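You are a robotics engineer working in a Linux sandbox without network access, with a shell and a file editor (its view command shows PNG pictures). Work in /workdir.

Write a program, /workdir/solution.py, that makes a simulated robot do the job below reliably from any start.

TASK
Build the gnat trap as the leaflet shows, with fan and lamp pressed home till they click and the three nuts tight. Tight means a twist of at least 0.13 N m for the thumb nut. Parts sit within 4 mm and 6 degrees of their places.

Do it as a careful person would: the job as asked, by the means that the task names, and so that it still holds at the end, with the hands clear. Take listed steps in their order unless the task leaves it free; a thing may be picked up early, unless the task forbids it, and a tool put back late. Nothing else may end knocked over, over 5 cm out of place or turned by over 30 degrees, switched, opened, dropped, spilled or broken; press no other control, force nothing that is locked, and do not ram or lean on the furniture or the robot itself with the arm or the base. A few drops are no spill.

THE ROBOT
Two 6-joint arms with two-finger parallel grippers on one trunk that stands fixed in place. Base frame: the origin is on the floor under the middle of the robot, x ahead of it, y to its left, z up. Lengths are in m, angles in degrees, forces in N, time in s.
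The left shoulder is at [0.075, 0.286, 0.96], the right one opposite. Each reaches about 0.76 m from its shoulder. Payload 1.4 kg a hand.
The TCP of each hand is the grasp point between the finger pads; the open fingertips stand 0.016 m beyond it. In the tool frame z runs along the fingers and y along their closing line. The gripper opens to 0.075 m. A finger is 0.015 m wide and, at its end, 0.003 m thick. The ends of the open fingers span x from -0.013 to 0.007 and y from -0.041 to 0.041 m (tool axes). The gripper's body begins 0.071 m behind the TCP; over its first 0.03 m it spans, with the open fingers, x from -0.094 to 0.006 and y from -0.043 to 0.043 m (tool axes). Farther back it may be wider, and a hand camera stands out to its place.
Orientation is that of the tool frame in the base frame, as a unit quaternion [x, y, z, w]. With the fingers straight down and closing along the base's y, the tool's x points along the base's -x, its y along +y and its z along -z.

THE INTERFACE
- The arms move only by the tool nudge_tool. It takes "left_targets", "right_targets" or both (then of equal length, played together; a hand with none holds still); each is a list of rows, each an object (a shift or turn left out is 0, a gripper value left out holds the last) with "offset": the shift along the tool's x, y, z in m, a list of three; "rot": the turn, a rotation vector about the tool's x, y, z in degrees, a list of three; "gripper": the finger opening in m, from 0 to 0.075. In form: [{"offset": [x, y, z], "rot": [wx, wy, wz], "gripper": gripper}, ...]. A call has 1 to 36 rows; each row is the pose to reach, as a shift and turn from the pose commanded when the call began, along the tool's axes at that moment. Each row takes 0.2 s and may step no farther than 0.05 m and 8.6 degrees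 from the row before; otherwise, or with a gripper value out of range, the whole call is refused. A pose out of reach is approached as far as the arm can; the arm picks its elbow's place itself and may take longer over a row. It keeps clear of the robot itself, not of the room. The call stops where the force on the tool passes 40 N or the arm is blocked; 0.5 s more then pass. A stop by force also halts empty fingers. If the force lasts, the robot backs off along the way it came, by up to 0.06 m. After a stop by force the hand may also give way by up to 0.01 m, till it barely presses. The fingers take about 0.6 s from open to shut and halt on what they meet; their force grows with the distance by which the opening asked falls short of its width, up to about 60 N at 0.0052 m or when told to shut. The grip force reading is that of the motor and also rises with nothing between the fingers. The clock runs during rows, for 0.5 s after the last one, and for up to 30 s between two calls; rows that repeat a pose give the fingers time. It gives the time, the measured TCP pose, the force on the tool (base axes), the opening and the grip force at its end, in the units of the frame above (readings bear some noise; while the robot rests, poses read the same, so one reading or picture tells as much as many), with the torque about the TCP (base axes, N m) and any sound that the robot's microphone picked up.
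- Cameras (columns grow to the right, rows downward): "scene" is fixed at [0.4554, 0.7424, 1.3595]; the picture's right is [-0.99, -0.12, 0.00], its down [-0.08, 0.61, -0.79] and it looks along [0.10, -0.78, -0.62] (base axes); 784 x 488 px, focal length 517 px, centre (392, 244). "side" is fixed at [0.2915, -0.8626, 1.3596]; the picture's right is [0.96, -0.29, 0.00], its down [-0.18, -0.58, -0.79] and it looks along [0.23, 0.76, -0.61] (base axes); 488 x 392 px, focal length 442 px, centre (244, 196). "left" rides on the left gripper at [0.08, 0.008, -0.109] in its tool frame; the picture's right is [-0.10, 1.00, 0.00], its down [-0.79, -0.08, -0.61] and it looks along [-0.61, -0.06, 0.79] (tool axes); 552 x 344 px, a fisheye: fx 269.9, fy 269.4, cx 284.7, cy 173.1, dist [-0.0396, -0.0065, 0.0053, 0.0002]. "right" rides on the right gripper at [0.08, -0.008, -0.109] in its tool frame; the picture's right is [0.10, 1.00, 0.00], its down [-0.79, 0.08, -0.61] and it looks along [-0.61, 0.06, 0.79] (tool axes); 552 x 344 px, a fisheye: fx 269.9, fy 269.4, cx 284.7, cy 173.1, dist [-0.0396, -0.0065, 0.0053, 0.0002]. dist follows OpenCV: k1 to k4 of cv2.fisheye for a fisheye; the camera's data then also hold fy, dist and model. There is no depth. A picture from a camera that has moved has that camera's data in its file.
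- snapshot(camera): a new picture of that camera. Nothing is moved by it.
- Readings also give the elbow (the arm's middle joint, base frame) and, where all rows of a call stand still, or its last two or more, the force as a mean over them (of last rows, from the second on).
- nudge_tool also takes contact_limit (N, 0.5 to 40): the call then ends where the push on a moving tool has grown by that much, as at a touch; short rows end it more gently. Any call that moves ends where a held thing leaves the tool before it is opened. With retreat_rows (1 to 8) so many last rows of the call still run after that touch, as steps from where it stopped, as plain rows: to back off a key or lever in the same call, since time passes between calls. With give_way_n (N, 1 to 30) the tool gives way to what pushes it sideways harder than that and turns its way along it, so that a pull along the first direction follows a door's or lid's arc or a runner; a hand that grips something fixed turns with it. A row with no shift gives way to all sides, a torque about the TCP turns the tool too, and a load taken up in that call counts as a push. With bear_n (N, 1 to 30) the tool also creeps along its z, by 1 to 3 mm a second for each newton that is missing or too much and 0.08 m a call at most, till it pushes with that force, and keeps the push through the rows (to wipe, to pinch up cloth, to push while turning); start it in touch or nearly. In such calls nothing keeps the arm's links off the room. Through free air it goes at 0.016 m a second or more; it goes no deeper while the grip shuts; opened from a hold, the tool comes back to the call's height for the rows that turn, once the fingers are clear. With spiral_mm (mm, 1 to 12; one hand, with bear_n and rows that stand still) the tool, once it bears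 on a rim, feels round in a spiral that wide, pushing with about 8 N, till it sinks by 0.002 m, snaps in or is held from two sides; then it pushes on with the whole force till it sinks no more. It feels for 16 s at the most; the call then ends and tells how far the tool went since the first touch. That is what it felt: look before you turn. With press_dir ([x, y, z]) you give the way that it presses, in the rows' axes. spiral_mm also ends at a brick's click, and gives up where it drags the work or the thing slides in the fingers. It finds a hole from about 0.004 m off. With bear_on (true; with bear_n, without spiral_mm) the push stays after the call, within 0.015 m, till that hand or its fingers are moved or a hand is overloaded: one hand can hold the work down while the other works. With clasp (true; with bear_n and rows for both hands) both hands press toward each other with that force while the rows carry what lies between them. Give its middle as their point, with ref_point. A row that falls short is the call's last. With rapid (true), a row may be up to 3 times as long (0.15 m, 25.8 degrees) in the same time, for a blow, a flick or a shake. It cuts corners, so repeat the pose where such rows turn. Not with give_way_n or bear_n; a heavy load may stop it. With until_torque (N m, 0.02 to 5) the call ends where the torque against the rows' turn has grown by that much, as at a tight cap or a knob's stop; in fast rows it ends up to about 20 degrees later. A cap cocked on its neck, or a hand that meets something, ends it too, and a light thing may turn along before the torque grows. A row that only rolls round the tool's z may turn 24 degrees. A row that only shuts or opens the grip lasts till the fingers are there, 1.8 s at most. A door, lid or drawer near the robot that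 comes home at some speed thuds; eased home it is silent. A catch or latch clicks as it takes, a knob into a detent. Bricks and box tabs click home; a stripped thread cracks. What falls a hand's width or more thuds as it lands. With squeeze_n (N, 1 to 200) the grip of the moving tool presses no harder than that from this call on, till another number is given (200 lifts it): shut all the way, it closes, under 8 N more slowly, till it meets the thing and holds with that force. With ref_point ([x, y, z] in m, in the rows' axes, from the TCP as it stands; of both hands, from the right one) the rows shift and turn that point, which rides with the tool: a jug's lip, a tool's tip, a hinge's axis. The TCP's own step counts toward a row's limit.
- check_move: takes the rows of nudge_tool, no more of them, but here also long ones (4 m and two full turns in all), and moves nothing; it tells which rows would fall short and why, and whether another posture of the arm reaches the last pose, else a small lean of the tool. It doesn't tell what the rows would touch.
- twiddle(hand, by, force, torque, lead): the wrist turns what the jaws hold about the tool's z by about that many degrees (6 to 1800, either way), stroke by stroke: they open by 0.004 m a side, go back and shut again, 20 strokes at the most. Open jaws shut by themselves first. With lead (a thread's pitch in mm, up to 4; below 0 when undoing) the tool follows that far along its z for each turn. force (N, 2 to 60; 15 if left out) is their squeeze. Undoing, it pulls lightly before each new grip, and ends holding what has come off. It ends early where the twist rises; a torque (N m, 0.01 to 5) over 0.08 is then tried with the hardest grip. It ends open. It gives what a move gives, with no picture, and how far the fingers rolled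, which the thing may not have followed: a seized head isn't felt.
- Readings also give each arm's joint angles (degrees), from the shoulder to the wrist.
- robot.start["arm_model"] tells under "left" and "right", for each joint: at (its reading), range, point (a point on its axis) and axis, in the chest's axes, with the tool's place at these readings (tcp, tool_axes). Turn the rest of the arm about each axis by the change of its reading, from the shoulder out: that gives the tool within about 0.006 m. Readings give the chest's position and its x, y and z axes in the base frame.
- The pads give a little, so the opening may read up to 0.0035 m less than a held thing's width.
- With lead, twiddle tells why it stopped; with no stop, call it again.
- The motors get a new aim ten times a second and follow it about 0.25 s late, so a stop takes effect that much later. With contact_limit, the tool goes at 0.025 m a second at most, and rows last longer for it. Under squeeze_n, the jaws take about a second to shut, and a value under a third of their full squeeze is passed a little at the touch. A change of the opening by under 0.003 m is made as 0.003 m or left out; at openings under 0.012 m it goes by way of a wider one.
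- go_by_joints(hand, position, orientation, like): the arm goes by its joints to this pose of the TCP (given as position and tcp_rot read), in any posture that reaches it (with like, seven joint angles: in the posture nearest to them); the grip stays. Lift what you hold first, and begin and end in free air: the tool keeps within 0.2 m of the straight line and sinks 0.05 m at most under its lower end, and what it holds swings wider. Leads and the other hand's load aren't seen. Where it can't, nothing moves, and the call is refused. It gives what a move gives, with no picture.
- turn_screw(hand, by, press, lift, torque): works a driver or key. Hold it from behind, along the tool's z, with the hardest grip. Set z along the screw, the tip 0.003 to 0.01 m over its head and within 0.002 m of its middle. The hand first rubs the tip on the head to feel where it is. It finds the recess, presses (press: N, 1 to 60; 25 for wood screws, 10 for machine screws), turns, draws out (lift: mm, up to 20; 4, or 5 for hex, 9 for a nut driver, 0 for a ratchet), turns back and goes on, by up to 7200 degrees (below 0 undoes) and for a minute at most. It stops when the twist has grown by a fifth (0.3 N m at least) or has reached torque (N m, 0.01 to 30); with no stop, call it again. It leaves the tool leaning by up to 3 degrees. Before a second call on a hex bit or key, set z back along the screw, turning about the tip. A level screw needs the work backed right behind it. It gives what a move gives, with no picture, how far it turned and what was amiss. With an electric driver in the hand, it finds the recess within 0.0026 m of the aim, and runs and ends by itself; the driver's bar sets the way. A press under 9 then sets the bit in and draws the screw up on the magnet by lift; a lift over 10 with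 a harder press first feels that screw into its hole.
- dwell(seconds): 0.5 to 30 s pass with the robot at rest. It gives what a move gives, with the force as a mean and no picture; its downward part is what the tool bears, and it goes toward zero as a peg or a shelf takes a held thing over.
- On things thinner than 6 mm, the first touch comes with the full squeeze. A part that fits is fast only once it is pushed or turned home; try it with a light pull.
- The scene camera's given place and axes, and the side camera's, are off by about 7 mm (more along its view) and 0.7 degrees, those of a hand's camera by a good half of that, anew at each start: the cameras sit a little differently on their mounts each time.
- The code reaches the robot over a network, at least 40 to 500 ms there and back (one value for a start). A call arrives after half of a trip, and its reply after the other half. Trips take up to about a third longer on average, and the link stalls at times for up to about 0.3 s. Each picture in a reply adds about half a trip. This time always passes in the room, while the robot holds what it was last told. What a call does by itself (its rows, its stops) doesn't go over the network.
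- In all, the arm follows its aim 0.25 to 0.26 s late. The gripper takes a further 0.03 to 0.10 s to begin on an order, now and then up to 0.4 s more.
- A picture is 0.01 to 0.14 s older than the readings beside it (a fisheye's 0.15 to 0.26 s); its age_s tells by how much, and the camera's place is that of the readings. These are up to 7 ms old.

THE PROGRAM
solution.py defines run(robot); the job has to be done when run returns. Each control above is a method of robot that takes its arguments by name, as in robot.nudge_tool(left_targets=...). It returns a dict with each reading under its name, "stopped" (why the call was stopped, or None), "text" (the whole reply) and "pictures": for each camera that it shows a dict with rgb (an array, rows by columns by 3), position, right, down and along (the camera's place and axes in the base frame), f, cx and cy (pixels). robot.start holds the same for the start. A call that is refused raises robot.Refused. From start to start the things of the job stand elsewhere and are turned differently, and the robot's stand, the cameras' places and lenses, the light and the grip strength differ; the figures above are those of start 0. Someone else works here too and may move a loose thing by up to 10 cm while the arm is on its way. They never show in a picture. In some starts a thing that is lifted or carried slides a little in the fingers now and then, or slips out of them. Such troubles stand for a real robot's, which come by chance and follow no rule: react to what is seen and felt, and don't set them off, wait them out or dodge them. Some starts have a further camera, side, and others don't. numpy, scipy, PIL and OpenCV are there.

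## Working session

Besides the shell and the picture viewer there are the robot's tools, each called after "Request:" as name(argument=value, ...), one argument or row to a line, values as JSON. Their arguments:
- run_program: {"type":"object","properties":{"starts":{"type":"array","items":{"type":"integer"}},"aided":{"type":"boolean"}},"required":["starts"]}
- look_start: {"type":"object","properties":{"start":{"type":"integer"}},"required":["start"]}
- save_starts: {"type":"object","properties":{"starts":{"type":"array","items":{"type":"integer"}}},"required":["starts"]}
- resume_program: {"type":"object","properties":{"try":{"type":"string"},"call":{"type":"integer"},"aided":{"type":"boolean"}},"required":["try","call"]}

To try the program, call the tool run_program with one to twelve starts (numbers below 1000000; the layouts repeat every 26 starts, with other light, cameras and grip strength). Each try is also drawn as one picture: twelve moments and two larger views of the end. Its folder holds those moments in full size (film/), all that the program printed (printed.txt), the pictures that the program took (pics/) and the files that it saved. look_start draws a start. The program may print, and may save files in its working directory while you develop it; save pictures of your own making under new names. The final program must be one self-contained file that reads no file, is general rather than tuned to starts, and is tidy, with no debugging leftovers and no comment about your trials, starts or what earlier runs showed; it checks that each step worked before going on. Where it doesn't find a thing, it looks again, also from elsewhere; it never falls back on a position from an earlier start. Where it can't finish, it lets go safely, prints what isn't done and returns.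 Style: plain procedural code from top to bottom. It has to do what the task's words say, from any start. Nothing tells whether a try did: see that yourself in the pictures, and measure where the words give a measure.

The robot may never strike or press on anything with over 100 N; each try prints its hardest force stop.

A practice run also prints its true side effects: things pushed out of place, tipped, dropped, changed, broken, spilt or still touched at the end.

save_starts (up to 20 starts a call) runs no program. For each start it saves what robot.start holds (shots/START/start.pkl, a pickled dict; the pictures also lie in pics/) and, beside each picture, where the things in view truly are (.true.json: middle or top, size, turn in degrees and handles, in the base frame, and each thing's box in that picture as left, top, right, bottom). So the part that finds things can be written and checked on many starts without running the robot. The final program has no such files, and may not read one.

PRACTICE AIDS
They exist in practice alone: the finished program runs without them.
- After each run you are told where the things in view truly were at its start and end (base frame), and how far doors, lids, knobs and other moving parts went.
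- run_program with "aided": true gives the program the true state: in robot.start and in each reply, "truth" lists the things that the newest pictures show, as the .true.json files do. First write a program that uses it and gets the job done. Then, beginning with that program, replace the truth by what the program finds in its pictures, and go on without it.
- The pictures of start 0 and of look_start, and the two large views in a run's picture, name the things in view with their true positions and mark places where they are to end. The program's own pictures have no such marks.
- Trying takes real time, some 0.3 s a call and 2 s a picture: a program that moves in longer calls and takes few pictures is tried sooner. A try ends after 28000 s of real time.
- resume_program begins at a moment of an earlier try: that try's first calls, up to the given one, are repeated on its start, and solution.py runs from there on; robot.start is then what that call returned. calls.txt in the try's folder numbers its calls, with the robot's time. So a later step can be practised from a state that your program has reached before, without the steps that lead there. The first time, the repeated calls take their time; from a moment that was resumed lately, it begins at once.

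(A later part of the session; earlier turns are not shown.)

```bash
cd /workdir; cat src/j_task.py src/k_run.py; cat tmp/hooks.py tmp/build.py tmp/ed.py
```

```text
# ------------------------------------------------------------------------------- handling parts

NUT_GAP, NUT_SEAT, NUT_START = 30, 167, 173
TURNED = [0, 0, 0]


def middle(name):
    return apply(place_of(name), np.mean(solid_of(name)['bounds'], 0))


def loose(kind):
    return [name for name, thing in THINGS.items() if thing['kind'] == kind and thing['on'] is None]


def neighbours(point, reach):
    """The things on the table round a point, nearest first."""
    away = {name: norm(middle(name) - point) for name, thing in THINGS.items()
            if thing['on'] is None and name != 'leaflet'}
    return sorted([name for name in away if away[name] < reach], key=away.get)


def holds(hand, kind):
    return max(1.5, GRIPS[kind][0] - 5) < gap_of(hand) < GRIPS[kind][0] + 5


def pick(hand, name, start, grip):
    """Takes a thing, given as one of its turned poses and a grip on that."""
    kind = THINGS[name]['kind']
    if kind in SPACERS:
        put(name, start, None, resting_spread(start, 1, 1))
    grip = inv(place_of(name)) @ start @ grip
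    CLICKS.clear()
    fingers(hand, gaps(kind)[0])
    overhead = viewpoint(hand, middle(name), gap_of(hand), all_around(hand))
    if overhead is not None:
        travel(hand, overhead)
        loosen(name, 2, 2)
        need(look([hand], name)[name] is not False, f'the {kind} is not where it was')
    way = need(way_out(hand, place_of(name) @ grip, gap_of(hand), obstacles()), f'no way to the {kind}')
    travel(hand, way[-1])
    loosen(name, 1, 1)
    need(look([hand], name)[name] is not False, f'the {kind} is not where it was')
    slide(hand, *[place_of(name) @ grip @ inv(way[0]) @ pose for pose in way[-2::-1]])
    look([hand], name)
    slide(hand, place_of(name) @ grip)
    fingers(hand, 0, squeeze_n=30)
    need(holds(hand, kind), f'the fingers missed the {kind}')
    put(name, inv(grip), hand, np.diag([1.5, 1.5, 1.5, 2, 2, 2]) ** 2)
    slide(hand, lift_off(kind) @ place_of(hand))
    look([hand], name)


def carry(hand, name, target):
    """Brings a held thing near a target and sees how it lies in the fingers. Gives what aim_for does."""
    end, _ = need(aim_for(hand, name, target), 'the grip does not suit the place')
    tool = shift(0, 0, target[1] + 4) @ end @ inv(THINGS[name]['pose'])
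    travel(hand, need(way_out(hand, tool, gap_of(hand), obstacles(), load_of(hand)), 'no way to the place')[-1])
    need(holds(hand, THINGS[name]['kind']), 'a part slipped out of the fingers')
    look([hand], name, *neighbours(target[0][:3, 3], 120)[:2])
    return need(aim_for(hand, name, target), 'the grip does not suit the place')


def put_down(hand, name, target):
    end, fall = carry(hand, name, target)
    tool = end @ inv(THINGS[name]['pose'])
    travel(hand, shift(0, 0, target[1] + 4) @ tool)
    slide(hand, shift(0, 0, fall or -2) @ tool, step=3, touch=True)
    fingers(hand, gaps(THINGS[name]['kind'])[2])
    put(name, end, None, resting_spread(end, 3, 4))
    look([hand], name)
    park(hand)


def watch(hand, point, *poses):
    """Sets the other hand's camera to see a point from the side of this hand's view, if it can."""
    other = OTHER[hand]
    sight = unit((point - (poses[0] @ CAMERA[hand])[:3, 3]) * [1, 1, 0])
    post = viewpoint(other, point, 75, all_around(other, *poses), sight)
    if post is None:
        return [hand]
    fingers(other, 75)
    travel(other, post)
    return [other, hand]


def insert(hand, name, onto, seat, entry, greatest):
    """Lines a held part up over its seat with both cameras, lowers it and lets it go.
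    Where it meets the rim, it is lifted and tried a little to the side."""
    def tool(height, turn=0):
        return aside @ place_of(onto) @ shift(0, 0, height) @ seat @ spin(Z, turn) @ inv(THINGS[name]['pose'])

    def off(height):
        return (place_of(name) - tool(height) @ THINGS[name]['pose'])[:3, 3]

    def slid():
        return norm(unscrew(inv(held) @ THINGS[name]['pose'])) > 6

    def sinks(height):
        slide(hand, tool(height or -2.5), step=3 if height > entry - 20 else 6, touch=True)
        note('down', height, off(height), NOW[hand + '_wrist_force'][Z])
        return off(height)[Z] + NOW[hand + '_wrist_force'][Z] < 8.7

    kind, held = THINGS[name]['kind'], np.eye(4)
    turns = range(0, -61, -5) if kind == 'nut' else [0]
    for attempt in range(14):
        aside = shift(spin(Z, 137 * attempt)[:3, X] * 0.6 * math.sqrt(max(0, attempt - 1)))
        loosen('base', 1, 0.5)
        if slid():
            park(OTHER[hand])
            end, fall = carry(hand, name, (place_of(onto) @ seat, entry, greatest))
            seat, held = inv(place_of(onto)) @ end, THINGS[name]['pose']
            eyes = watch(hand, apply(end, [0, 0, entry]), tool(entry), *[tool(fall, turn) for turn in turns])
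            need(look(eyes[:1], 'base', onto)['base'] is not False, 'the base is not where it was')
            way = need(way_out(hand, tool(entry + 4), gap_of(hand), obstacles(), load_of(hand)), 'no way to the seat')
            travel(hand, between(way[0], way[:2][-1], 14)[0])
        for _ in range(4):
            need(holds(hand, kind), 'a part slipped out of the fingers')
            need(look(eyes, 'base', onto, name)['base'], 'the base is not where it was')
            if slid():
                break
            miss = off(entry)
            note('miss', miss)
            slide(hand, tool(entry))
            if norm(miss[:2]) < 2 and abs(miss[Z]) < 3.5:
                break
        if not slid():
            if all(map(sinks, [entry - depth for depth in (12, 25, 60, 100) if entry - depth > fall + 3] + [fall])):
                break
            slide(hand, tool(entry + 1), step=5)
    else:
        need(False, f'the {kind} does not go in')
    if kind in ('rotor', 'lamp'):
        push_till_click(hand, tool(0))
    if kind == 'nut':
        start_thread(hand, [tool(-2.5, turn) for turn in turns])
    let_go(eyes, name, onto, seat)


def let_go(eyes, name, onto, seat):
    """Opens the fingers on a seated part and sees where it stays; from above, if need be."""
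    hand, verdicts = THINGS[name]['on'], []
    fingers(hand, gaps(THINGS[name]['kind'])[2])
    put(name, seat, onto, np.diag([1.5, 1.5, 2, 2, 2, 1]) ** 2)
    loosen('base', 1, 0.5)
    try:
        back_out(hand)
        verdicts.append(look(eyes, 'base', name)[name])
        for eye in eyes:
            post = None if any(verdicts) else viewpoint(eye, middle(name), gap_of(eye), all_around(eye))
            if post is not None:
                travel(eye, post)
                verdicts.append(look([eye], 'base', name)[name])
    finally:
        note('seen', verdicts, unscrew(inv(seat) @ THINGS[name]['pose']))
        put(name, place_of(name), None, SEATED)
    park(*eyes[::-1])
    need(any(verdicts) or False not in verdicts, 'the part does not show at its seat')


def push_till_click(hand, pose):
    """Pushes down at a pose, harder and harder, till something clicks."""
    for force in range(8, 63, 6):
        goal = command(hand, pose, force)
        if CLICKS or not play(hand, between(AIM[hand], goal, 3, 1) + [goal] * 2, touch=True):
            break
        note('press', force, unscrew(inv(pose) @ place_of(hand)))
        dev_look(OTHER[hand])  # dev
        if NOW[hand + '_wrist_force'][Z] > 37:
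            break
    goal = command(hand, pose)
    play(hand, between(AIM[hand], goal, 6, 2) + [goal], touch=True)


def start_thread(hand, poses):
    """Turns a held nut onto its rod through these poses, as far as the arm has room."""
    cloud = all_around(hand)
    poses = poses[:1] + list(itertools.takewhile(
        lambda pose: room(hand, shift(0, 0, 2) @ pose, NUT_GAP, cloud) > 2, poses[1:]))
    note('thread', 5 * len(poses) - 5)
    play(hand, [command(hand, pose, 3) for pose in poses] + [command(hand, poses[-1])] * 2, touch=True)


def bring_nearer(kind, target):
    """Puts a part down where, and as, a hand can take it to the target."""
    for name in loose(kind):
        cloud, ways = obstacles([name]), []
        for place in free_places(name, 60, 0):
            second = len(ways) < 3 and plan(kind, place[0], target, cloud)
            first = second and plan(kind, place_of(name), place, cloud)
            if first:
                ways.append((first[0] + second[0], first[1:], place))
        if ways:
            _, (hand, start, grip), place = min(ways, key=lambda way: way[0])
            note('plan relay', name, hand, place[0][:3, 3], len(ways))
            pick(hand, name, start, grip)
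            return put_down(hand, name, place)
    need(False, f'no hand can take the {kind}')


def mount(kind, onto, seat, entry, greatest):
    """Brings a part of this kind to its seat, till it is seen to sit there."""
    for _ in range(6):
        target, plans = (place_of(onto) @ seat, entry, greatest), []
        need(bool(loose(kind)), f'no {kind} is in sight')
        for name in loose(kind):
            off = inv(target[0]) @ place_of(name)
            if norm(off[:3, 3]) < 4 and norm(off[:3, Z] - UP) * np.clip(SHAPES[kind]['bounds'][1][X], 15, 50) < 3:
                return put(name, seat @ spin(Z, bearing(off[:3, X])), onto, SEATED)
        for name in loose(kind):
            found = plan(kind, place_of(name), target, obstacles([name]))
            plans += [(*found, name)] if found else []
        if plans:
            cost, hand, start, grip, name = min(plans, key=lambda found: found[0])
            note('plan', name, hand, round(math.degrees(math.acos(-grip[Z, Z]))), round(cost, 1))
            pick(hand, name, start, grip)
            insert(hand, name, onto, seat, entry, greatest)
        else:
            bring_nearer(kind, target)
    need(False, f'the {kind} does not stay at its seat')


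def press_home(name):
    """Presses on a part's top with shut fingertips, harder and harder, till it clicks."""
    def tool(height):
        return shift(apply(place_of(name), [0, 0, solid_of(name)['bounds'][1][Z] + height])) @ lean

    if CLICKS:
        return
    cloud, choices = obstacles(), []
    for hand, pitch, heading in itertools.product(SIDE, range(0, 61, 5), range(-120, 121, 10)):
        lean = pointing(heading, pitch) @ shift(-5.5, 0, -16)
        q = joints_to(hand, tool(0))
        if slack(q) > 4 and slack(joints_to(hand, tool(20))) > 3:
            choices.append((pitch / 20 + abs(q[4] - 90) / 15 + abs(q[5]) / 60 + max(0, 10 - slack(q)) / 3, hand, lean))
    for cost, hand, lean in sorted(choices, key=lambda choice: choice[0]):
        if room(hand, tool(6), 0, cloud) > 3 and way_out(hand, tool(8), 0, cloud):
            break
    else:
        need(False, f'no hand can press on the {name}')
    note('plan press', name, hand, round(math.degrees(math.acos(-lean[Z, Z]))), round(cost, 1))
    fingers(hand, 0, squeeze_n=30)
    eyes = watch(hand, tool(0)[:3, 3], tool(0), tool(40))
    travel(hand, tool(8))
    loosen('base', 1, 0.5)
    look(eyes, 'base', THINGS[name]['on'], name)
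    slide(hand, tool(5))
    slide(hand, tool(-2), step=2, touch=True)
    push_till_click(hand, tool(0))
    slide(hand, tool(10), touch=True)
    loosen('base', 1, 0.5)
    look(eyes[:1], 'base', name)
    park(*eyes[::-1])
    need(bool(CLICKS), f'the {name} did not click')


def tighten(rod):
    """Runs the nut on a rod down in strokes, and tightens it till the twist is well past the mark.
    In the last strokes the hand bears down on it, so that the base does not turn along."""
    def tool(heading, height=0):
        return shift(place_of(name)[:3, 3] + height * UP) @ spin(Z, heading) @ grip

    def arc(start, end, force=0):
        shares = smooth_shares(3 + math.ceil(abs(end - start) / 15))
        return [command(hand, tool(start + (end - start) * share), force) for share in [*shares[1:], 1, 1]]

    def twist(script, squeeze):
        need(play(hand, script, touch=True, rapid=True, squeeze_n=squeeze), 'the hand met something')
        need(holds(hand, 'nut'), 'the fingers missed the nut')
        return NOW[hand + '_torque'][Z]

    def see():
        loosen('base', 1.5, 1.5)
        return look(eyes, 'base', name)['base']

    foot = (place_of('base') @ on_rod(rod, NUT_SEAT + 3))[:3, 3]
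    name = min(THINGS, key=lambda name: norm(place_of(name)[:3, 3] - foot))
    hand, grip, first, last = need(swing_for(shift(foot), obstacles([name])), 'no hand can turn the nut')
    note('plan turn', name, hand, round(math.degrees(math.acos(-grip[Z, Z]))), first, last)
    fingers(hand, NUT_GAP)
    eyes = watch(hand, foot, *[tool(heading) for heading in steps(last, first, 25)])
    travel(hand, tool(first, 14))
    rise, firm = 0, 0
    for stroke in range(80):
        near = TURNED[rod] + first - last > 360 * (NUT_START - NUT_SEAT) - 60 or rise > 0.15
        if near or stroke % 4 == 0:
            need(see(), 'the base is not where it was')
            slide(hand, tool(first), step=4)
            note('nut z', THINGS[name]['pose'][Z, 3], TURNED[rod], 'base', place_of('base')[:2, 3], bearing(place_of('base')[:3, X]))
        heading, idle = first, 0
        if near:
            idle = twist([0] + [command(hand, tool(first), force) for force in (5, 10, 15, 20, 20, 20)], 200)
            idle = np.mean([idle] + [twist([AIM[hand]] * 2, 200) for _ in range(2)])
            note('idle', idle, NOW[hand + '_wrist_force'])
        while heading > last and firm < 2:
            by = min(heading - last, 15 if rise > 0.1 else 25) if near else heading - last
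            script = arc(heading, heading - by, 20) if near else [0] + arc(heading, heading - by)
            rise = twist(script, 200 if near else 35) - idle
            if near and rise > 0.15:
                rise = np.mean([rise] + [twist([AIM[hand]] * 2, 200) - idle for _ in range(2)])
            heading, TURNED[rod] = heading - by, TURNED[rod] + by
            THINGS[name]['pose'][Z, 3] = max(NUT_SEAT, NUT_START - TURNED[rod] / 360)
            firm = firm + 1 if near and rise > 0.22 else 0
            note('twist', TURNED[rod], rise, firm, NOW[hand + '_wrist_force']) if near else 0
        release = [command(hand, tool(heading), force) for force in (12, 5, 0, 0) if near] + [NUT_GAP]
        if firm == 2 or TURNED[rod] > 3600:
            break
        play(hand, release + arc(last, first)[:-1], rapid=True)
    play(hand, release, touch=True)
    back_out(hand)
    seen = see()
    note('tight', seen, THINGS[name]['pose'][Z, 3], TURNED[rod], 'base', place_of('base')[:2, 3], bearing(place_of('base')[:3, X]))
    park(*eyes[::-1])
    need(firm == 2, 'the nut does not get tight')
    if not seen:
        survey()
# ------------------------------------------------------------------------------- the job

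def on_rod(number, height):
    return spin(Z, 120 * number) @ shift(ROD_RING, 0, height)


# The leaflet's steps. To mount a part: its kind, what it goes on, its seat there, the height
# over the seat at which it is lined up, and the height from which it may be let slide.
STEPS = [('the cup', mount, 'cup', 'base', shift(0, 0, 24), 9, 3),
         ('the lure', mount, 'lure', 'cup', shift(0, 0, 4), 10, 3),
         *[('a short spacer', mount, 'short', 'base', on_rod(rod, 24), 154, 45) for rod in range(3)],
         ('the duct', mount, 'duct', 'base', shift(0, 0, 68), 110, 40),
         ('the fan', mount, 'rotor', 'duct', shift(0, 0, 12), 12, 0),
         ("the fan's click", press_home, 'rotor'),
         ('the grid', mount, 'grid', 'duct', shift(0, 0, 28), 10, 0),
         ('the lamp', mount, 'lamp', 'grid', shift(0, 0, 11), 16, 0),
         ("the lamp's click", press_home, 'lamp'),
         *[('a long spacer', mount, 'long', 'base', on_rod(rod, 74), 104, 30) for rod in range(3)],
         ('the roof', mount, 'roof', 'base', shift(0, 0, 162), 16, 0),
         *[step for rod in range(3) for step in (('a nut', mount, 'nut', 'base', on_rod(rod, NUT_START), 5, 0),
                                                 ("a nut's tightening", tighten, rod))]]


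def clear_hands():
    """Puts down what a hand still holds, opens the fingers and takes both hands out of the way."""
    for name, thing in list(THINGS.items()):
        hand = thing['on']
        if hand in SIDE:
            fingers(hand, 0)
            places = free_places(name, 60, 30) if holds(hand, thing['kind']) else []
            place = next((place for place in places if aim_for(hand, name, place)), None)
            if place is None:
                fingers(hand, gaps(thing['kind'])[0])
                del THINGS[name]
            else:
                put_down(hand, name, place)
    for hand in sorted(SIDE, key=lambda hand: place_of(hand)[Z, 3]):
        fingers(hand, gap_of(hand) + 10)
        park(hand)


def run(robot):
    ROBOT['robot'] = robot
    NOW.update(robot.start)
    for hand in SIDE:
        AIM[hand], JOINTS[hand] = reading(hand), joints_for(hand, reading(hand))
    done, troubles, in_sight = 0, 0, False
    done, in_sight = restore()  # dev
    while done < len(STEPS) and troubles < 6:
        _, action, *details = STEPS[done]
        try:
            if not in_sight:
                if THINGS:
                    clear_hands()
                survey(*[(details[0], place_of(details[1]) @ details[2])] if action is mount and THINGS else [])
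                in_sight = True
            if checkpoint(done): break  # dev
            action(*details)
            done, troubles = done + 1, 0
        except (RuntimeError, robot.Refused) as trouble:
            print(f'Trouble with {STEPS[done][0]}: {trouble}.')
            note('TROUBLE', trouble, traceback.extract_tb(trouble.__traceback__)[-2].lineno)
            troubles, in_sight = troubles + 1, False
    if done < len(STEPS) and troubles:
        try:
            clear_hands()
        except (RuntimeError, robot.Refused):
            for hand in SIDE:
                fingers(hand, 75)
        print('Not done:', ', '.join(step[0] for step in STEPS[done:]))
    else:
        print('The gnat trap is built.')
# ---- development hooks
import pickle,base64,zlib,time as _time,traceback
np.set_printoptions(precision=1,suppress=True,linewidth=200)
DEV={'n':0,'over':[],'pics':{},'t0':_time.time(),'fits':[]}
def note(*a):
    with open('log.txt','a') as f: print('%4d'%DEV['n'],*[round(float(x),2) if isinstance(x,(float,np.floating)) else x for x in a],file=f)
class Spy:
    def __init__(s,r): s.r=r;s.start=r.start;s.Refused=r.Refused
    def __getattr__(s,k):
        def call(**a):
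            r=getattr(s.r,k)(**a);DEV['n']+=1
            if k!='snapshot':
                h='left' if 'left_targets' in a else 'right'
                extra={x:y for x,y in a.items() if 'targets' not in x}
                words=[l for l in r['text'].split('\n') if not l.startswith(('left_','right_','time','chest','left joints','right joints','stops so far','hardest press'))]
                DEV.setdefault('moves',[]).append((DEV['n'],h,AIM[h],a,{x:y for x,y in r.items() if x.startswith(h+'_')}))
                note('  .',h[0],len(a.get(h+'_targets',[])),'t%.0f'%r['time'],'z%.1f'%(r[h+'_position'][2]*1000-720),'F',np.array(r[h+'_wrist_force']),'T%.2f'%r[h+'_torque'][2],'gap%.1f/%.0f'%(r[h+'_finger_gap']*1000,r[h+'_finger_force']),*extra.values(),' '.join(words)[:300])
            elif 'pictures' in r:
                DEV['pics'][DEV['n']]=cv2.imencode('.jpg',r['pictures'][a['camera']]['rgb'][...,::-1],[1,95])[1]
            return r
        return call
_fit=fit
def fit(solid,pose,spread,views,others):
    r=_fit(solid,pose,spread,views,others);DEV['fits']=DEV['fits'][-3:]+[(r,spread,others)];return r
_measure=measure
def held_note(views,name,before,outcomes):
    best=max(outcomes,key=lambda o:o[0])
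    note('  held',name.replace(' ',''),'SLID' if best[2] else '',unscrew(inv(PADS)@THINGS[name]['pose']@inv(before[1][name]['pose'])@PADS),*best[4],'| still',*outcomes[0][4])
    for view in views:
        others=in_front(view,name)
        DEV['over'].append((view['n'],view['hand'],name,visible_edges(view,solid_of(name),place_of(name),others)[0].astype(np.float16),view['pose'],place_of(name),place_of(view['hand']),gap_of(view['hand']),place_of(THINGS[name]['on'])@before[1][name]['pose'],None))
_picture=picture
def picture(*a):
    v=_picture(*a);v['n']=DEV['n'];return v
def dev_look(hand): ROBOT['robot'].snapshot(camera=hand)
def measure(view,name):
    if THINGS[name]['on'] in SIDE: return _measure(view,name)
    DEV['fits']=[];before=place_of(name);r=_measure(view,name)
    view['pose']=true_camera(view['hand'],JOINTS[view['hand']],BELIEF['errors'][ARM[view['hand']]]);out=[]
    for (M,b,sup,n),sp,others in DEV['fits']:
        u=np.linalg.solve(np.eye(6)+M@sp,b);out+=['%.2f'%sup,n,sp@u,'chi %.0f'%(u@sp@u)]
    note('  see',view['hand'][0]+str(view['n']),name.replace(' ',''),r,*out)
    DEV['over'].append((view['n'],view['hand'],name,visible_edges(view,whole(name),place_of(name),others)[0].astype(np.float16),view['pose'],place_of(name),place_of(view['hand']),gap_of(view['hand']),before,DEV['fits'][0][1]))
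    return r
_calibrate=calibrate
def calibrate(views):
    r=_calibrate(views);pickle.dump(([{k:v for k,v in w.items() if k not in('rgb','free','slopes','own')} for w in views],r),open(f"cal{DEV['n']}.pkl",'wb'));return r
def checkpoint(k):
    note('== step',k,STEPS[k][0],'real %.0f cpu %.0f'%(_time.time()-DEV['t0'],_time.process_time()))
    pickle.dump((k,DEV['n'],BELIEF,THINGS,JOINTS,{a:b for a,b in NOW.items() if a not in('pictures','truth')},AIM,{'CLICKS':CLICKS,'TURNED':TURNED},GROUND),open(f'state{k}_{DEV["n"]}.pkl','wb'))
    return k>=LAST
def restore():
    if not STATE: return 0,False
    k,DEV['n'],*ds,ground=pickle.loads(zlib.decompress(base64.b64decode(STATE)))
    for d,e in zip((BELIEF,THINGS,JOINTS,NOW,AIM),ds): d.update(e)
    CLICKS.extend(ds[5].get('CLICKS',[]));TURNED[:]=ds[5].get('TURNED',[0,0,0])
    GROUND.extend(ground)
    return k,True
_run=run
def run(robot):
    try: _run(Spy(robot))
    except Exception: note(traceback.format_exc()[-1200:]);print(traceback.format_exc()[-200:])
    note('== end real %.0f cpu %.0f'%(_time.time()-DEV['t0'],_time.process_time()))
    pickle.dump((DEV['over'],DEV['pics']),open('over.pkl','wb'));pickle.dump(DEV.get('moves'),open('moves.pkl','wb'))
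import sys,glob,base64,zlib,pickle
# build.py LAST [state.pkl] [extra.py]
src='\n\n'.join(open(f).read().strip('\n')+'\n' for f in sorted(glob.glob('/workdir/src/*.py')))
state=[a for a in sys.argv[2:] if a.endswith('.pkl')];extra=[a for a in sys.argv[2:] if a.endswith('.py')]
b=base64.b64encode(zlib.compress(open(state[0],'rb').read())).decode() if state else ''
if state: print('call',pickle.load(open(state[0],'rb'))[1])
out=src+''.join(open(e).read() for e in extra)+f'\nLAST={sys.argv[1]}\nSTATE={b!r}\n'+open('/workdir/tmp/hooks.py').read()
compile(out,'s','exec');open('/workdir/solution.py','w').write(out)
def sub(f,a,b):
    import glob
    f=glob.glob('/workdir/src/'+f+'*')[0] if '/' not in f else f
    s=open(f).read();assert s.count(a)==1,(f,s.count(a),a);open(f,'w').write(s.replace(a,b))
```

```bash
cd /workdir; ls; ls tmp; ls tries 2>/dev/null | tail -20; cat tmp/lg.sh tmp/stat.py tmp/st.py tmp/mock.py
```

```text
lib
old1
pics
runs
shots
solution.py
src
start0
tmp
a.png
b.png
ba.py
ba2.py
boxfit.py
build.py
cal0.pkl
cal1.pkl
cal10.pkl
cal11.pkl
cal2.pkl
cal3.pkl
cal4.pkl
cal5.pkl
cal6.pkl
cal7.pkl
cal8.pkl
cal9.pkl
cams.pkl
cc.py
chk.py
dev.py
e.py
e1.py
e2.py
e3.py
ed.py
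fail.pkl
feas.py
found0.pkl
found1.pkl
found10.pkl
found11.pkl
found2.pkl
found3.pkl
found4.pkl
found5.pkl
found6.pkl
found7.pkl
found8.pkl
found9.pkl
fr.py
fr2.py
fr3.py
g.pkl
g2.pkl
geo.py
geo1.py
geo2.py
geo3.py
hand.py
hooks.py
hp.py
jq.py
kfit.py
kin0.py
lg.sh
m.pkl
m1.txt
m2.txt
mask_left.png
mask_right.png
meas.py
mks0.py
mock.py
mock0.txt
mock1.txt
mock10.txt
mock2.txt
mock3.txt
mock4.txt
mock5.txt
mockextra.py
mont.py
o1
o2
ortho.py
ov.py
pl.py
q.py
rect.py
rv.py
s0
sheet.py
sheet0.png
sheet12.png
sheet18.png
sheet24.png
sheet6.png
st.py
stat.py
sv.py
t.py
t1.py
t2.py
t3.py
t4.py
t5.py
t6.py
truth.py
x.py
x1.py
x2.py
x3.py
x4.py
x5.py
x_chk.py
x_fric.py
zoom.py
#!/bin/bash
# lg.sh run from to [grep -v pattern]
awk -v a=$2 -v b=$3 '$1+0>=a && $1+0<=b' /workdir/runs/$1*/log.txt | sed -E 's/(left|right) joints allow.*: \[[^]]*\]//; s/ +/ /g; s/\[ /[/g; s/\. /, /g; s/-0,/0,/g; s/True/+/; s/stops so far: [0-9]+, the hardest at [0-9]+ N//; s/ , / /' | grep -vE "${4:-XXX}" | cut -c1-${W:-200}
import sys,glob,re
for d in sorted(glob.glob('/workdir/runs/'+sys.argv[1]+'_*')):
    out=[];cur=None;last=None;sl=0
    for l in open(d+'/log.txt'):
        w=l.split()
        if len(w)<3: continue
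        if w[1]=='plan' and w[2] not in('press','turn'):
            cur=[w[2][:2] if w[2]!='relay' else 'RELAY',0,0];out.append(cur);last=None
        if w[1]=='down' and cur:
            h=float(w[2])
            if last is None or h>=last: cur[1]+=1
            last=h
        if w[1]=='held' and 'SLID' in l and cur:
            v=[float(x) for x in re.search(r'\[(.*?)\]',l).group(1).split()]
            cur[2]+=abs(v[4])>4.5
        if w[1]=='TROUBLE': out.append(['!',0,0])
    print(d[-2:],' '.join(k+(str(n) if n!=1 and k!='!' else '')+"'"*s for k,n,s in out))
# usage: exec then state('027_start34','state0_40')
import sys,glob,pickle,os,time
os.makedirs('/tmp/t6',exist_ok=True);os.chdir('/tmp/t6')
os.system('cd /workdir; python3 tmp/build.py 99')
exec(compile(open('/workdir/solution.py').read(),'solution.py','exec'))
def note(*a): pass
def state(r,name):
    RUN=glob.glob('/workdir/runs/'+r+'*')[0];f=sorted(glob.glob(f'{RUN}/state{name}_*.pkl') or glob.glob(f'{RUN}/state{name}.pkl'))[-1]
    k,n,*ds,ground=pickle.load(open(f,'rb'))
    THINGS.clear()
    for d,e in zip((BELIEF,THINGS,JOINTS,NOW,AIM),ds): d.update(e)
    GROUND[:]=ground
    return STEPS[k]
def show(*names):
    for n in names or THINGS: p=place_of(n);print(n,THINGS[n]['on'],p[:3,3],'zz %.2f'%p[2,2],'b %.0f'%bearing(p[:3,2] if lies(p) else p[:3,0]))
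# mock.py start... : runs solution.py's motion logic on an ideal robot, pictures stubbed
import sys,os,pickle,time,glob,json
os.makedirs('/tmp/mock%d'%os.getpid(),exist_ok=True);os.chdir('/tmp/mock%d'%os.getpid())
SRC=open('/workdir/solution.py').read()
NAMES={'gnat trap base':'base','catch cup':'cup','scent lure':'lure','fan duct':'duct','lamp grid':'grid','rain roof':'roof','short spacer':'short','long spacer':'long','fan rotor':'rotor','violet lamp':'lamp','thumb nut':'nut'}
for s in map(int,sys.argv[1:]):
    G={};exec(compile(SRC,'solution.py','exec'),G);np=G['np']
    if os.path.exists('log.txt'): os.remove('log.txt')
    class R:
        Refused=ValueError
        def __init__(r):
            r.P=dict(G['PARKED']);r.gap={'left':.075,'right':.075};r.t=0;r.start=r.reply()
        def reply(r):
            d=dict(stopped=None,text='heard: click',time=r.t)
            for h in r.P:
                d.update({h+'_position':(r.P[h][:3,3]+[0,0,720])/1000,h+'_tcp_rot':G['Rotation'].from_matrix(r.P[h][:3,:3]).as_quat(),h+'_wrist_force':np.zeros(3),h+'_torque':np.array([0,0,getattr(r,'tq',0)]),h+'_finger_gap':r.gap[h],h+'_finger_force':0})
            return d
        def nudge_tool(r,**a):
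            r.tq=.3*(a.get('squeeze_n',0)>100 and (getattr(r,'tq',0)>0 or max(abs(w['rot'][2])+abs(w['rot'][0]) for h in r.P for w in a.get(h+'_targets',[]))>8))
            for h in r.P:
                rows=a.get(h+'_targets')
                if not rows: continue
                assert len(rows)<=36;last=np.eye(4);k=3 if a.get('rapid') else 1
                for w in rows:
                    T=G['screw'](np.r_[np.multiply(w['offset'],1000),w['rot']]);d=G['unscrew'](np.linalg.inv(last)@T);last=T
                    assert np.linalg.norm(d[:3])<50*k and np.linalg.norm(d[3:])<8.6*k,d
                    if 'gripper' in w:
                        r.gap[h]=w['gripper']
                        if w['gripper']==0:
                            p=G['place_of'](h)[:3,3];D={n:G['distance'](G['solid_of'](n),G['apply'](np.linalg.inv(G['place_of'](n)),G['apply'](G['place_of'](h),[[1,0,9]])))[0] for n in G['THINGS'] if n.split()[0] in G['GRIPS']};n=min(D,key=D.get)
                            if D[n]<8: r.gap[h]=G['GRIPS'][n.split()[0]][0]/1000
                r.P[h]=r.P[h]@T;r.t+=.2*len(rows)+.6
            return r.reply()
    def survey(*h):
        if G['THINGS']: raise KeyError('second survey')
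        k,_,*ds=pickle.load(open(glob.glob(f'/workdir/tmp/s0/{s}.pkl')[0],'rb'))
        for d,e in zip((G['BELIEF'],G['THINGS']),ds): d.update(e)
        T=G['THINGS'];b=T['base']['pose'];T['base']['pose']=max((b@G['spin'](2,a) for a in(0,120,240)),key=lambda p:p[:3,0]@b[:3,3])
        G['GROUND'].extend(t['pose'][:2,3] for n,t in T.items() if n!='leaflet')
    G['survey']=survey;G['look']=lambda e,*n:dict.fromkeys(n,True);G['dev_look']=lambda h:0
    t0=time.time();r=R();G['print']=lambda *a,**k:print(*a,**k) if 'file' in k else None;G['run'](r)
    L=open('log.txt').read().split('\n')
    print(s,'calls',G['DEV']['n'],'t %.0f cpu %.0f'%(r.t,time.time()-t0),'|'.join(' '.join(l.split()[2:]).replace('left','L').replace('right','R') for l in L if ' plan ' in l[:11]),flush=True)
    for l in L:
        if 'TROUBLE' in l: print(l)
    if any('Traceback' in l or 'Error' in l for l in L) and not any('second survey' in l for l in L): print('\n'.join(L[-10:]))
    os.system(f'cp log.txt /workdir/tmp/mock{s}.txt')
```

```bash
cd /workdir; ls runs | tail -30; python3 tmp/stat.py 027; for d in runs/027_*; do echo $d; grep -h "== end" $d/log.txt; grep -c TROUBLE $d/log.txt; done; df -h /workdir | tail -1; cp -r src old1/src_027
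```

```text
022_start18
022_start19
022_start20
022_start21
022_start22
022_start23
023_start26
023_start28
023_start29
023_start30
024_start26
024_start29
024_start30
025_start26
025_start29
026_start29
027_start31
027_start32
027_start33
027_start34
027_start35
027_start36
027_start37
027_start38
027_start39
027_start40
027_start41
027_start42
028_start41
029_start41
31 cu lu0'' ! lu0''' ! ! ! lu' sh2' sh'' sh3'''' du ro gr la lo lo lo ro0 ! ! ! ! ! !
32 cu4 lu'' sh0' ! sh2''' sh4'''''' sh du2 ! ! ! ! ! !
33 cu lu sh sh' sh du ro0 ! ro gr ! ! ! ! ! !
34 cu ! ! ! ! ! !
35 cu lu'' sh0' ! sh0''' ! sh'' sh sh2 du ro2 gr la3''''''''''' lo lo lo ro13 ! ro' nu nu ! nu
36 cu lu sh'''''''''''' sh10''''''''' ! sh'' ! ! ! ! ! !
37 cu lu sh2' sh sh2 du ro' ! ! ! ! ! !
38 cu lu sh'' sh2' sh2' du ro3''' gr la''' lo2' lo lo ro nu nu nu
39 cu' lu' sh' sh sh du11 ! du ro gr la ! lo lo lo ro nu ! ! nu nu
40 cu2 lu0'' ! lu0 ! ! lu0'''''' ! lu sh sh2'' sh''''''''''''''''''' sh'''' du ro gr la2 lo lo lo ro nu ! ! ! ! ! !
41 cu'' lu'' sh5' sh3 sh2 du3 ro gr la0' ! la lo lo lo ro nu nu' nu
42 cu' lu sh4''' sh'' sh9''''' du ro gr la2 ! lo lo' lo ro nu nu nu
runs/027_start31
 957 == end real 4066 cpu 683
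10
runs/027_start32
 465 == end real 2700 cpu 500
7
runs/027_start33
 597 == end real 3759 cpu 852
7
runs/027_start34
  80 == end real 558 cpu 88
6
runs/027_start35
1409 == end real 7086 cpu 811
4
runs/027_start36
 665 == end real 7677 cpu 4447
7
runs/027_start37
 513 == end real 4003 cpu 1069
6
runs/027_start38
1036 == end real 5821 cpu 592
0
runs/027_start39
1175 == end real 6249 cpu 680
4
runs/027_start40
1231 == end real 4864 cpu 699
10
runs/027_start41
1107 == end real 6067 cpu 540
1
runs/027_start42
1164 == end real 5897 cpu 504
1
/dev/vda        252G  4.4G   77G   6% /
```

```bash
cd /workdir; grep -h "== step" runs/027_start41/log.txt; grep -h "== step" runs/027_start42/log.txt; grep -h TROUBLE runs/027_*/log.txt | cut -c6- | sort | uniq -c | sort -rn
```

```text
  40 == step 0 the cup real 195 cpu 24
  83 == step 1 the lure real 586 cpu 89
 127 == step 2 a short spacer real 739 cpu 104
 200 == step 3 a short spacer real 1219 cpu 194
 253 == step 4 a short spacer real 1628 cpu 274
 297 == step 5 the duct real 1865 cpu 315
 345 == step 6 the fan real 2047 cpu 341
 387 == step 7 the fan's click real 2196 cpu 352
 387 == step 8 the grid real 2196 cpu 352
 419 == step 9 the lamp real 2321 cpu 375
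 498 == step 9 the lamp real 2566 cpu 407
 539 == step 10 the lamp's click real 2714 cpu 416
 539 == step 11 a long spacer real 2714 cpu 416
 573 == step 12 a long spacer real 2838 cpu 433
 607 == step 13 a long spacer real 2950 cpu 447
 641 == step 14 the roof real 3063 cpu 460
 673 == step 15 a nut real 3136 cpu 468
 706 == step 16 a nut's tightening real 3284 cpu 489
 809 == step 17 a nut real 4060 cpu 495
 857 == step 18 a nut's tightening real 4218 cpu 514
 975 == step 19 a nut real 5184 cpu 521
1008 == step 20 a nut's tightening real 5302 cpu 534
  40 == step 0 the cup real 182 cpu 26
  83 == step 1 the lure real 515 cpu 69
 115 == step 2 a short spacer real 591 cpu 78
 193 == step 3 a short spacer real 1000 cpu 145
 240 == step 4 a short spacer real 1306 cpu 205
 386 == step 5 the duct real 1931 cpu 288
 421 == step 6 the fan real 2044 cpu 304
 465 == step 7 the fan's click real 2196 cpu 318
 465 == step 8 the grid real 2196 cpu 318
 497 == step 9 the lamp real 2288 cpu 327
 584 == step 9 the lamp real 2683 cpu 391
 584 == step 10 the lamp's click real 2683 cpu 391
 607 == step 11 a long spacer real 2747 cpu 392
 642 == step 12 a long spacer real 2872 cpu 410
 677 == step 13 a long spacer real 2989 cpu 424
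 711 == step 14 the roof real 3111 cpu 438
 745 == step 15 a nut real 3187 cpu 448
 778 == step 16 a nut's tightening real 3319 cpu 465
 901 == step 17 a nut real 4209 cpu 471
 934 == step 18 a nut's tightening real 4314 cpu 486
1025 == step 19 a nut real 4950 cpu 492
1058 == step 20 a nut's tightening real 5035 cpu 499
     12 TROUBLE no way in for the hand 1116
     10 TROUBLE the hand met something above the table 1163
      6 TROUBLE the grip does not suit the place 1427
      5 TROUBLE no hand can take the short 1569
      5 TROUBLE no hand can take the lamp 1569
      4 TROUBLE the hand met something 1089
      4 TROUBLE the fingers missed the nut 1640
      4 TROUBLE no roof is in sight 1576
      4 TROUBLE no hand can take the grid 1569
      2 TROUBLE the grip does not suit the place 1432
      1 TROUBLE the short does not go in 1503
      1 TROUBLE the roof does not go in 1503
      1 TROUBLE the fingers missed the lure 1419
      1 TROUBLE the duct does not go in 1503
      1 TROUBLE no nut is in sight 1576
      1 TROUBLE no free way for the hand 1118
      1 TROUBLE a part slipped out of the fingers 1049
```

View /workdir/start0/pics/000_scene.png

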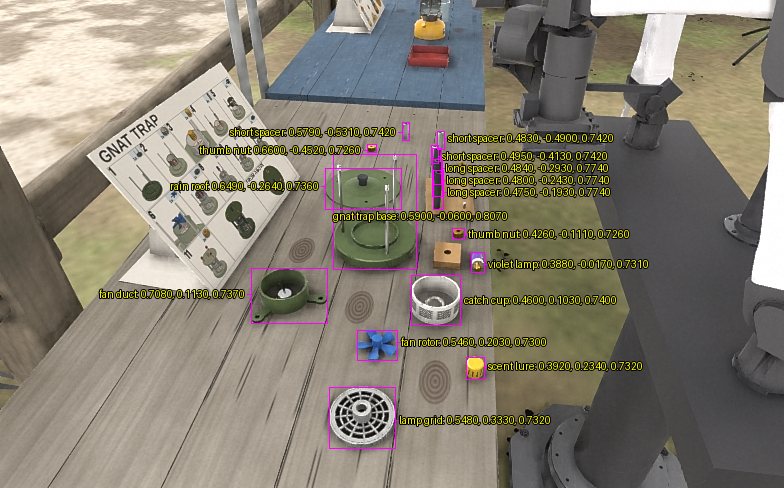

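```bash
cd /workdir; ls runs/027_start40 | head -50; cat tmp/ov.py tmp/t6.py; W=170 tmp/lg.sh 027_start40 80 260 ' \. |see |find' | head -90
```

```text
cal1069.pkl
cal1163.pkl
cal1217.pkl
cal163.pkl
cal238.pkl
cal337.pkl
cal40.pkl
calls.txt
film
film.png
log.txt
moves.pkl
over.pkl
pics
printed.txt
solution.py
state0_40.pkl
state10_828.pkl
state11_828.pkl
state12_863.pkl
state13_899.pkl
state14_934.pkl
state15_966.pkl
state16_1069.pkl
state16_1163.pkl
state16_1217.pkl
state16_994.pkl
state1_163.pkl
state1_238.pkl
state1_337.pkl
state1_80.pkl
state2_371.pkl
state3_407.pkl
state4_614.pkl
state5_674.pkl
state6_708.pkl
state7_751.pkl
state8_751.pkl
state9_784.pkl
# ov.py run call[:zoom] ... : pictures with the fitted outlines, cropped round the last thing measured
exec(open('/workdir/tmp/dev.py').read())
run=glob.glob('/workdir/runs/'+sys.argv[1]+'*')[0];O,PICS=pickle.load(open(run+'/over.pkl','rb'));ims=[]
for a in sys.argv[2:]:
    n,z=(list(map(float,a.split(':')))+[1])[:2];n=int(n)
    o=[e for e in O if e[0]==n];im=cv2.imdecode(PICS[n],1)
    c=o[-1][3].mean(0) if z>1 and o and len(o[-1][3]) else np.array([275.5,171.5])
    A=np.array([[z,0,275.5-z*c[0]],[0,z,171.5-z*c[1]]]);im=cv2.warpAffine(im,A,(552,344),flags=cv2.INTER_CUBIC)
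    for e,col in zip(o[::-1],((0,0,255),(0,255,255),(255,255,0),(255,0,255))*3):
        for p in e[3]@A[:,:2].T+A[:,2]: cv2.circle(im,tuple(np.int32(p*16)),10,col,-1,cv2.LINE_AA,4)
    cv2.putText(im,a,(5,20),0,.6,(255,255,255),2);ims.append(im)
mont(ims,min(len(ims),2),'/workdir/tmp/a.png')
# t6.py run call [state]: offline survey
import sys,glob,pickle,os,time
RUN=glob.glob('/workdir/runs/'+sys.argv[1]+'*')[0];n=int(sys.argv[2])
os.makedirs('/tmp/t6',exist_ok=True);os.chdir('/tmp/t6')
exec(compile(open('/workdir/solution.py').read(),'solution.py','exec'))
def note(*a): print(*[round(float(x),2) if isinstance(x,(float,np.floating)) else x for x in a]) if (a[0]!='  find' or a[1] in os.environ.get('K','trap').split(',')) else 0
O,P=pickle.load(open(RUN+'/over.pkl','rb'));V,res=pickle.load(open(f'{RUN}/cal{n}.pkl','rb'))
ks=[k for k in sorted(P) if k<=n][-len(V):]
for v,k in zip(V,ks):
    v['rgb']=cv2.imdecode(P[k],1)[...,::-1].copy()
for v in V: v['own']=hand_bodies(v['pose']@inv(CAMERA[v['hand']]),75)[:3];prepare(v,7)
survey_views=lambda:V
calibrate=lambda v:res
if len(sys.argv)>3:
    k,_,*ds,ground=pickle.load(open(RUN+'/'+sys.argv[3],'rb'))
    for d,e in zip((BELIEF,THINGS,JOINTS,NOW,AIM),ds): d.update(e)
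    print('before',THINGS['base']['pose'][:3,3],bearing(THINGS['base']['pose'][:3,0]))
t=time.time();survey();print('t',time.time()-t)
for n_,t in THINGS.items():
    if t['on'] is None: print(n_,t['pose'][:3,3],round(bearing(t['pose'][:3,0])),round(t['pose'][2,2],2),end=' | ')
 80 l 25 t206 z284.5 F [0.6 -0.6 -0.7] T0.01 gap75.0/0 
 80 == step 1 the lure real 503 cpu 70
 80 plan lure right 45 4.1
 81 r 2 t211 z282.6 F [0.9 0, 1.3] T-0.04 gap38.8/0 
 82 r 31 t218 z174.1 F [-2.2 -4, -0.4] T-0.01 gap38.8/0 
 84 r 7 t221 z88.4 F [-0.3 0.2 0.2] T0.02 gap38.8/0 
 86 r 8 t224 z39.4 F [-1.1 -2.3 0.9] T0.04 gap38.8/0 
 88 r 2 t226 z40.4 F [-0.6 0.1 -0.9] T0.04 gap38.8/0 
 89 r 2 t228 z40.7 F [-0.4 -0.3 0.5] T-0.02 gap24.0/29 30 
 90 r 2 t229 z44.9 F [0.9 0.8 -1.6] T0.00 gap24.0/29 
 91 held lure [-1.1 0.1 1, -0.1 0.3 0.1] 0.92 | still 0.92
 92 r 3 t232 z59.7 F [0.6 0.6 -0.7] T0.00 gap24.0/29 
 93 r 33 t240 z143.1 F [5.3 1.2 0.6] T0.04 gap24.0/29 
 94 held lure [-0.3 -0.2 0.6 -0.1 0, 0.1] 0.96 | still 0.96
 95 l 2 t243 z284.8 F [-0.3 -0.2 1.4] T0.02 gap75.0/0 
 96 l 25 t249 z136.1 F [-2.2 2.3 1.4] T0.02 gap75.0/0 
 98 r 2 t251 z148.8 F [-0.3 -0.4 -1, ] T0.03 gap24.0/29 
 99 r 2 t252 z144.2 F [4, 0.4 0.4] T-0.03 gap24.0/29 
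 100 r 8 t255 z88.9 F [-8.3 -2.7 -0.1] T0.01 gap24.0/29 
 102 held lure SLID [2.3 -0.1 -2.4 0.1 -4.2 -0.1] 0.76 0.78 | still 0.58 0.88
 102 miss [-2.7 -6, 18.3]
 103 r 4 t259 z74.1 F [-8.6 -3.2 0.2] T0.02 gap24.0/30 
 105 held lure [0.3 0, 0.3 0.1 0.2 -0.1] 0.33 0.83 | still 0.33 0.83
 105 miss [-1.6 2, 0.5]
 106 r 2 t262 z72.2 F [6.3 2.2 -0.1] T0.02 gap24.0/29 
 108 held lure SLID [-1.2 0, -0.9 0.2 12, -0.2] 0.86 0.96 | still 0.74 0.87
 109 l 25 t270 z283.0 F [0.6 1.1 0.6] T0.01 gap75.0/0 
 109 TROUBLE the grip does not suit the place 1427
 110 r 2 t272 z72.1 F [3, 1.4 0, ] T0.00 gap24.0/29 
 111 r 11 t276 z153.4 F [-2.3 -0.9 -0.4] T-0.03 gap24.0/29 
 112 r 36 t284 z85.9 F [-2.2 -3.8 0.6] T0.02 gap24.0/29 
 113 r 1 t285 z84.7 F [-1.1 -1.3 0.6] T0.02 gap24.0/29 
 114 held lure SLID [-0.8 0.2 2.9 -0.2 -7.8 0.2] 0.97 | still 0.91
 115 r 2 t288 z86.3 F [-2.3 -2.9 0.6] T0.01 gap24.0/29 
 116 r 18 t292 z39.5 F [-0.6 -2.1 2.6] T0.00 gap24.0/29 
 117 r 2 t294 z39.9 F [-1.8 -2.7 1.2] T0.02 gap30.0/0 
 119 r 6 t297 z84.4 F [0.2 0.1 -2, ] T-0.01 gap30.0/0 
 120 r 36 t305 z281.7 F [1.7 -0.2 1.5] T0.02 gap30.0/0 
 121 r 1 t306 z282.7 F [-0.9 1.7 -1.7] T0.05 gap30.0/0 
 122 l 2 t307 z283.1 F [-0.1 -0.7 -1.2] T0.01 gap75.0/0 
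 123 r 2 t308 z282.5 F [1.6 -0.4 1.4] T0.04 gap40.0/0 
 124 l 4 t310 z280.0 F [1.3 1.4 0.1] T0.01 gap75.0/0 
 125 r 4 t312 z280.1 F [0.8 -0.1 0.8] T-0.06 gap75.0/0 
 126 l 9 t315 z250.6 F [-0.4 -0.9 -0.8] T0.03 gap75.0/0 
 128 l 15 t319 z251.7 F [-2.1 -1.3 -1.7] T0.03 gap75.0/0 
 130 l 17 t324 z254.0 F [-2.6 -0.6 -0.9] T0.00 gap75.0/0 
 132 l 11 t328 z252.8 F [-2.6 0.8 -1.2] T0.03 gap75.0/0 
 134 l 15 t332 z251.3 F [2.9 0.1 0.9] T-0.02 gap75.0/0 
 136 l 13 t336 z265.3 F [-1.6 1.5 -0.1] T0.03 gap75.0/0 
 138 l 14 t340 z247.2 F [0, 1.9 0.4] T0.02 gap75.0/0 
 140 l 15 t345 z309.3 F [1.6 -1.7 0.9] T0.03 gap75.0/0 
 142 l 13 t349 z277.4 F [0.7 0.2 -0.7] T-0.01 gap75.0/0 
 144 l 18 t354 z279.0 F [-0.7 -0.8 0.5] T0.01 gap75.0/0 
 145 r 9 t356 z249.6 F [0.5 -0.9 0.3] T-0.06 gap75.0/0 
 147 r 13 t360 z245.8 F [0.5 -0.9 0.7] T-0.01 gap75.0/0 
 149 r 15 t365 z258.9 F [2.9 -1.6 1.2] T0.02 gap75.0/0 
 151 r 13 t369 z258.0 F [2.6 1.8 0.5] T-0.09 gap75.0/0 
 153 r 17 t374 z256.5 F [2.8 0.4 0.8] T0.01 gap75.0/0 
 155 r 16 t378 z266.2 F [0.7 0.7 0.9] T-0.05 gap75.0/0 
 157 r 13 t382 z242.9 F [-1.5 -2.4 -1.1] T0.00 gap75.0/0 
 159 r 15 t386 z310.6 F [0.4 0.9 1, ] T0.01 gap75.0/0 
 161 r 13 t391 z262.1 F [-0.4 0.7 0.2] T-0.03 gap75.0/0 
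 163 r 17 t395 z280.1 F [1.4 -0.5 0.6] T0.02 gap75.0/0 
 163 survey missing []
 163 == step 1 the lure real 827 cpu 114
 163 plan lure right 45 4.5
 164 r 2 t428 z280.0 F [1, -0.5 -0.6] T-0.01 gap40.4/0 
 165 r 31 t435 z172.7 F [0.1 0.6 0.7] T0.01 gap40.4/0 
 167 r 7 t438 z84.9 F [-1.7 -2.9 0, ] T0.01 gap40.4/0 
 169 r 7 t441 z40.2 F [-1.4 -2.3 0.4] T0.01 gap40.4/0 
 171 r 2 t443 z39.3 F [0.8 1.1 -0.1] T-0.02 gap40.4/0 
 172 r 2 t446 z39.1 F [0.9 -0.4 0.6] T0.01 gap0.0/25 30 
 172 TROUBLE the fingers missed the lure 1419
 173 r 2 t447 z39.3 F [0.1 0, 0.3] T0.00 gap10.0/0 
 174 r 6 t449 z86.0 F [1.1 0.8 -1.4] T-0.01 gap10.0/0 
 175 r 36 t457 z282.9 F [1.4 -0.3 -1.1] T-0.02 gap10.0/0 
 176 r 1 t458 z282.5 F [1, -1.1 -0.5] T-0.01 gap10.0/0 
 177 l 2 t459 z279.0 F [0.7 -0.1 0.5] T-0.01 gap75.0/0 
 178 l 4 t461 z279.0 F [0.8 0.7 1.1] T0.03 gap75.0/0 
 179 r 4 t463 z280.1 F [1.2 0.2 0.7] T0.01 gap74.5/0 
 180 l 9 t466 z251.6 F [-0.5 0.4 -0.1] T-0.01 gap75.0/0 
 182 l 10 t469 z240.7 F [-2.2 -1.6 -1, ] T0.02 gap75.0/0 
 184 l 13 t473 z249.7 F [-3.2 -0.8 -1.6] T0.00 gap75.0/0 
 186 l 13 t477 z248.2 F [-2.7 0.5 -0.9] T0.00 gap75.0/0 
 188 l 21 t483 z251.9 F [-0.7 -0.1 -1, ] T-0.01 gap75.0/0 
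 190 l 20 t488 z262.4 F [0.3 0.6 0.1] T0.02 gap75.0/0 
 192 l 14 t492 z256.8 F [-2, 1.9 -1, ] T0.02 gap75.0/0 
 194 l 19 t496 z305.9 F [0.5 -0.2 -0.1] T0.02 gap75.0/0 left hand out of reach, approached as far as the arm can: row 12 (row 12: joint 4 at its end (1 is at the shoulder
 194 TROUBLE the hand met something above the table 1163
 195 r 2 t497 z280.1 F [0, -0.3 0.6] T-0.03 gap74.5/0 
```

```bash
cd /workdir; grep -l "left the tool" runs/*/log.txt runs/*/calls.txt 2>/dev/null; grep -h "TROUBLE" runs/0[12]*/log.txt | cut -c6- | sed 's/ [0-9]*$//' | sort | uniq -c | sort -rn; grep -c "slipped" runs/*/log.txt | grep -v ":0"; cat runs/027_start33/printed.txt | head -40; ls runs/027_start33/pics | head -5; ls runs/027_start33/film
```

```text
runs/019_start0/log.txt
runs/023_start30/log.txt
runs/027_start31/log.txt
     12 TROUBLE no way in for the hand
     11 TROUBLE the hand met something above the table
     11 TROUBLE the hand met something
     11 TROUBLE the fingers missed the nut
     10 TROUBLE 0.0751 is not a number from 0 to 0.075
      9 TROUBLE the grip does not suit the place
      5 TROUBLE the base is not in sight
      5 TROUBLE no hand can take the short
      5 TROUBLE no hand can take the lamp
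      4 TROUBLE no rotor is in sight
      4 TROUBLE no roof is in sight
      4 TROUBLE no hand can take the grid
      2 TROUBLE the rotor does not go in
      2 TROUBLE a part slipped out of the fingers
      1 TROUBLE the short does not show at its seat
      1 TROUBLE the short does not go in
      1 TROUBLE the roof does not go in
      1 TROUBLE the lamp does not go in
      1 TROUBLE the lamp did not click
      1 TROUBLE the hand met something on its way
      1 TROUBLE the fingers missed the lure
      1 TROUBLE the duct does not go in
      1 TROUBLE no nut is in sight
      1 TROUBLE no free way for the hand
runs/023_start30/log.txt:1
runs/027_start31/log.txt:1
Trouble with the fan: no free way for the hand.
Trouble with the lamp: no hand can take the lamp.
Trouble with the lamp: the hand met something above the table.
Trouble with the lamp: no hand can take the lamp.
Trouble with the lamp: no hand can take the lamp.
Trouble with the lamp: no hand can take the lamp.
Trouble with the lamp: no hand can take the lamp.
Not done: the lamp, the lamp's click, a long spacer, a long spacer, a long spacer, the roof, a nut, a nut's tightening, a nut, a nut's tightening, a nut, a nut's tightening
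000_left.json
000_left.png
000_right.json
000_right.png
000_scene.json
00_0s.png
01_45s.png
02_114s.png
03_148s.png
04_217s.png
05_335s.png
06_497s.png
07_695s.png
08_956s.png
09_1121s.png
10_1314s.png
11_1515s.png
```

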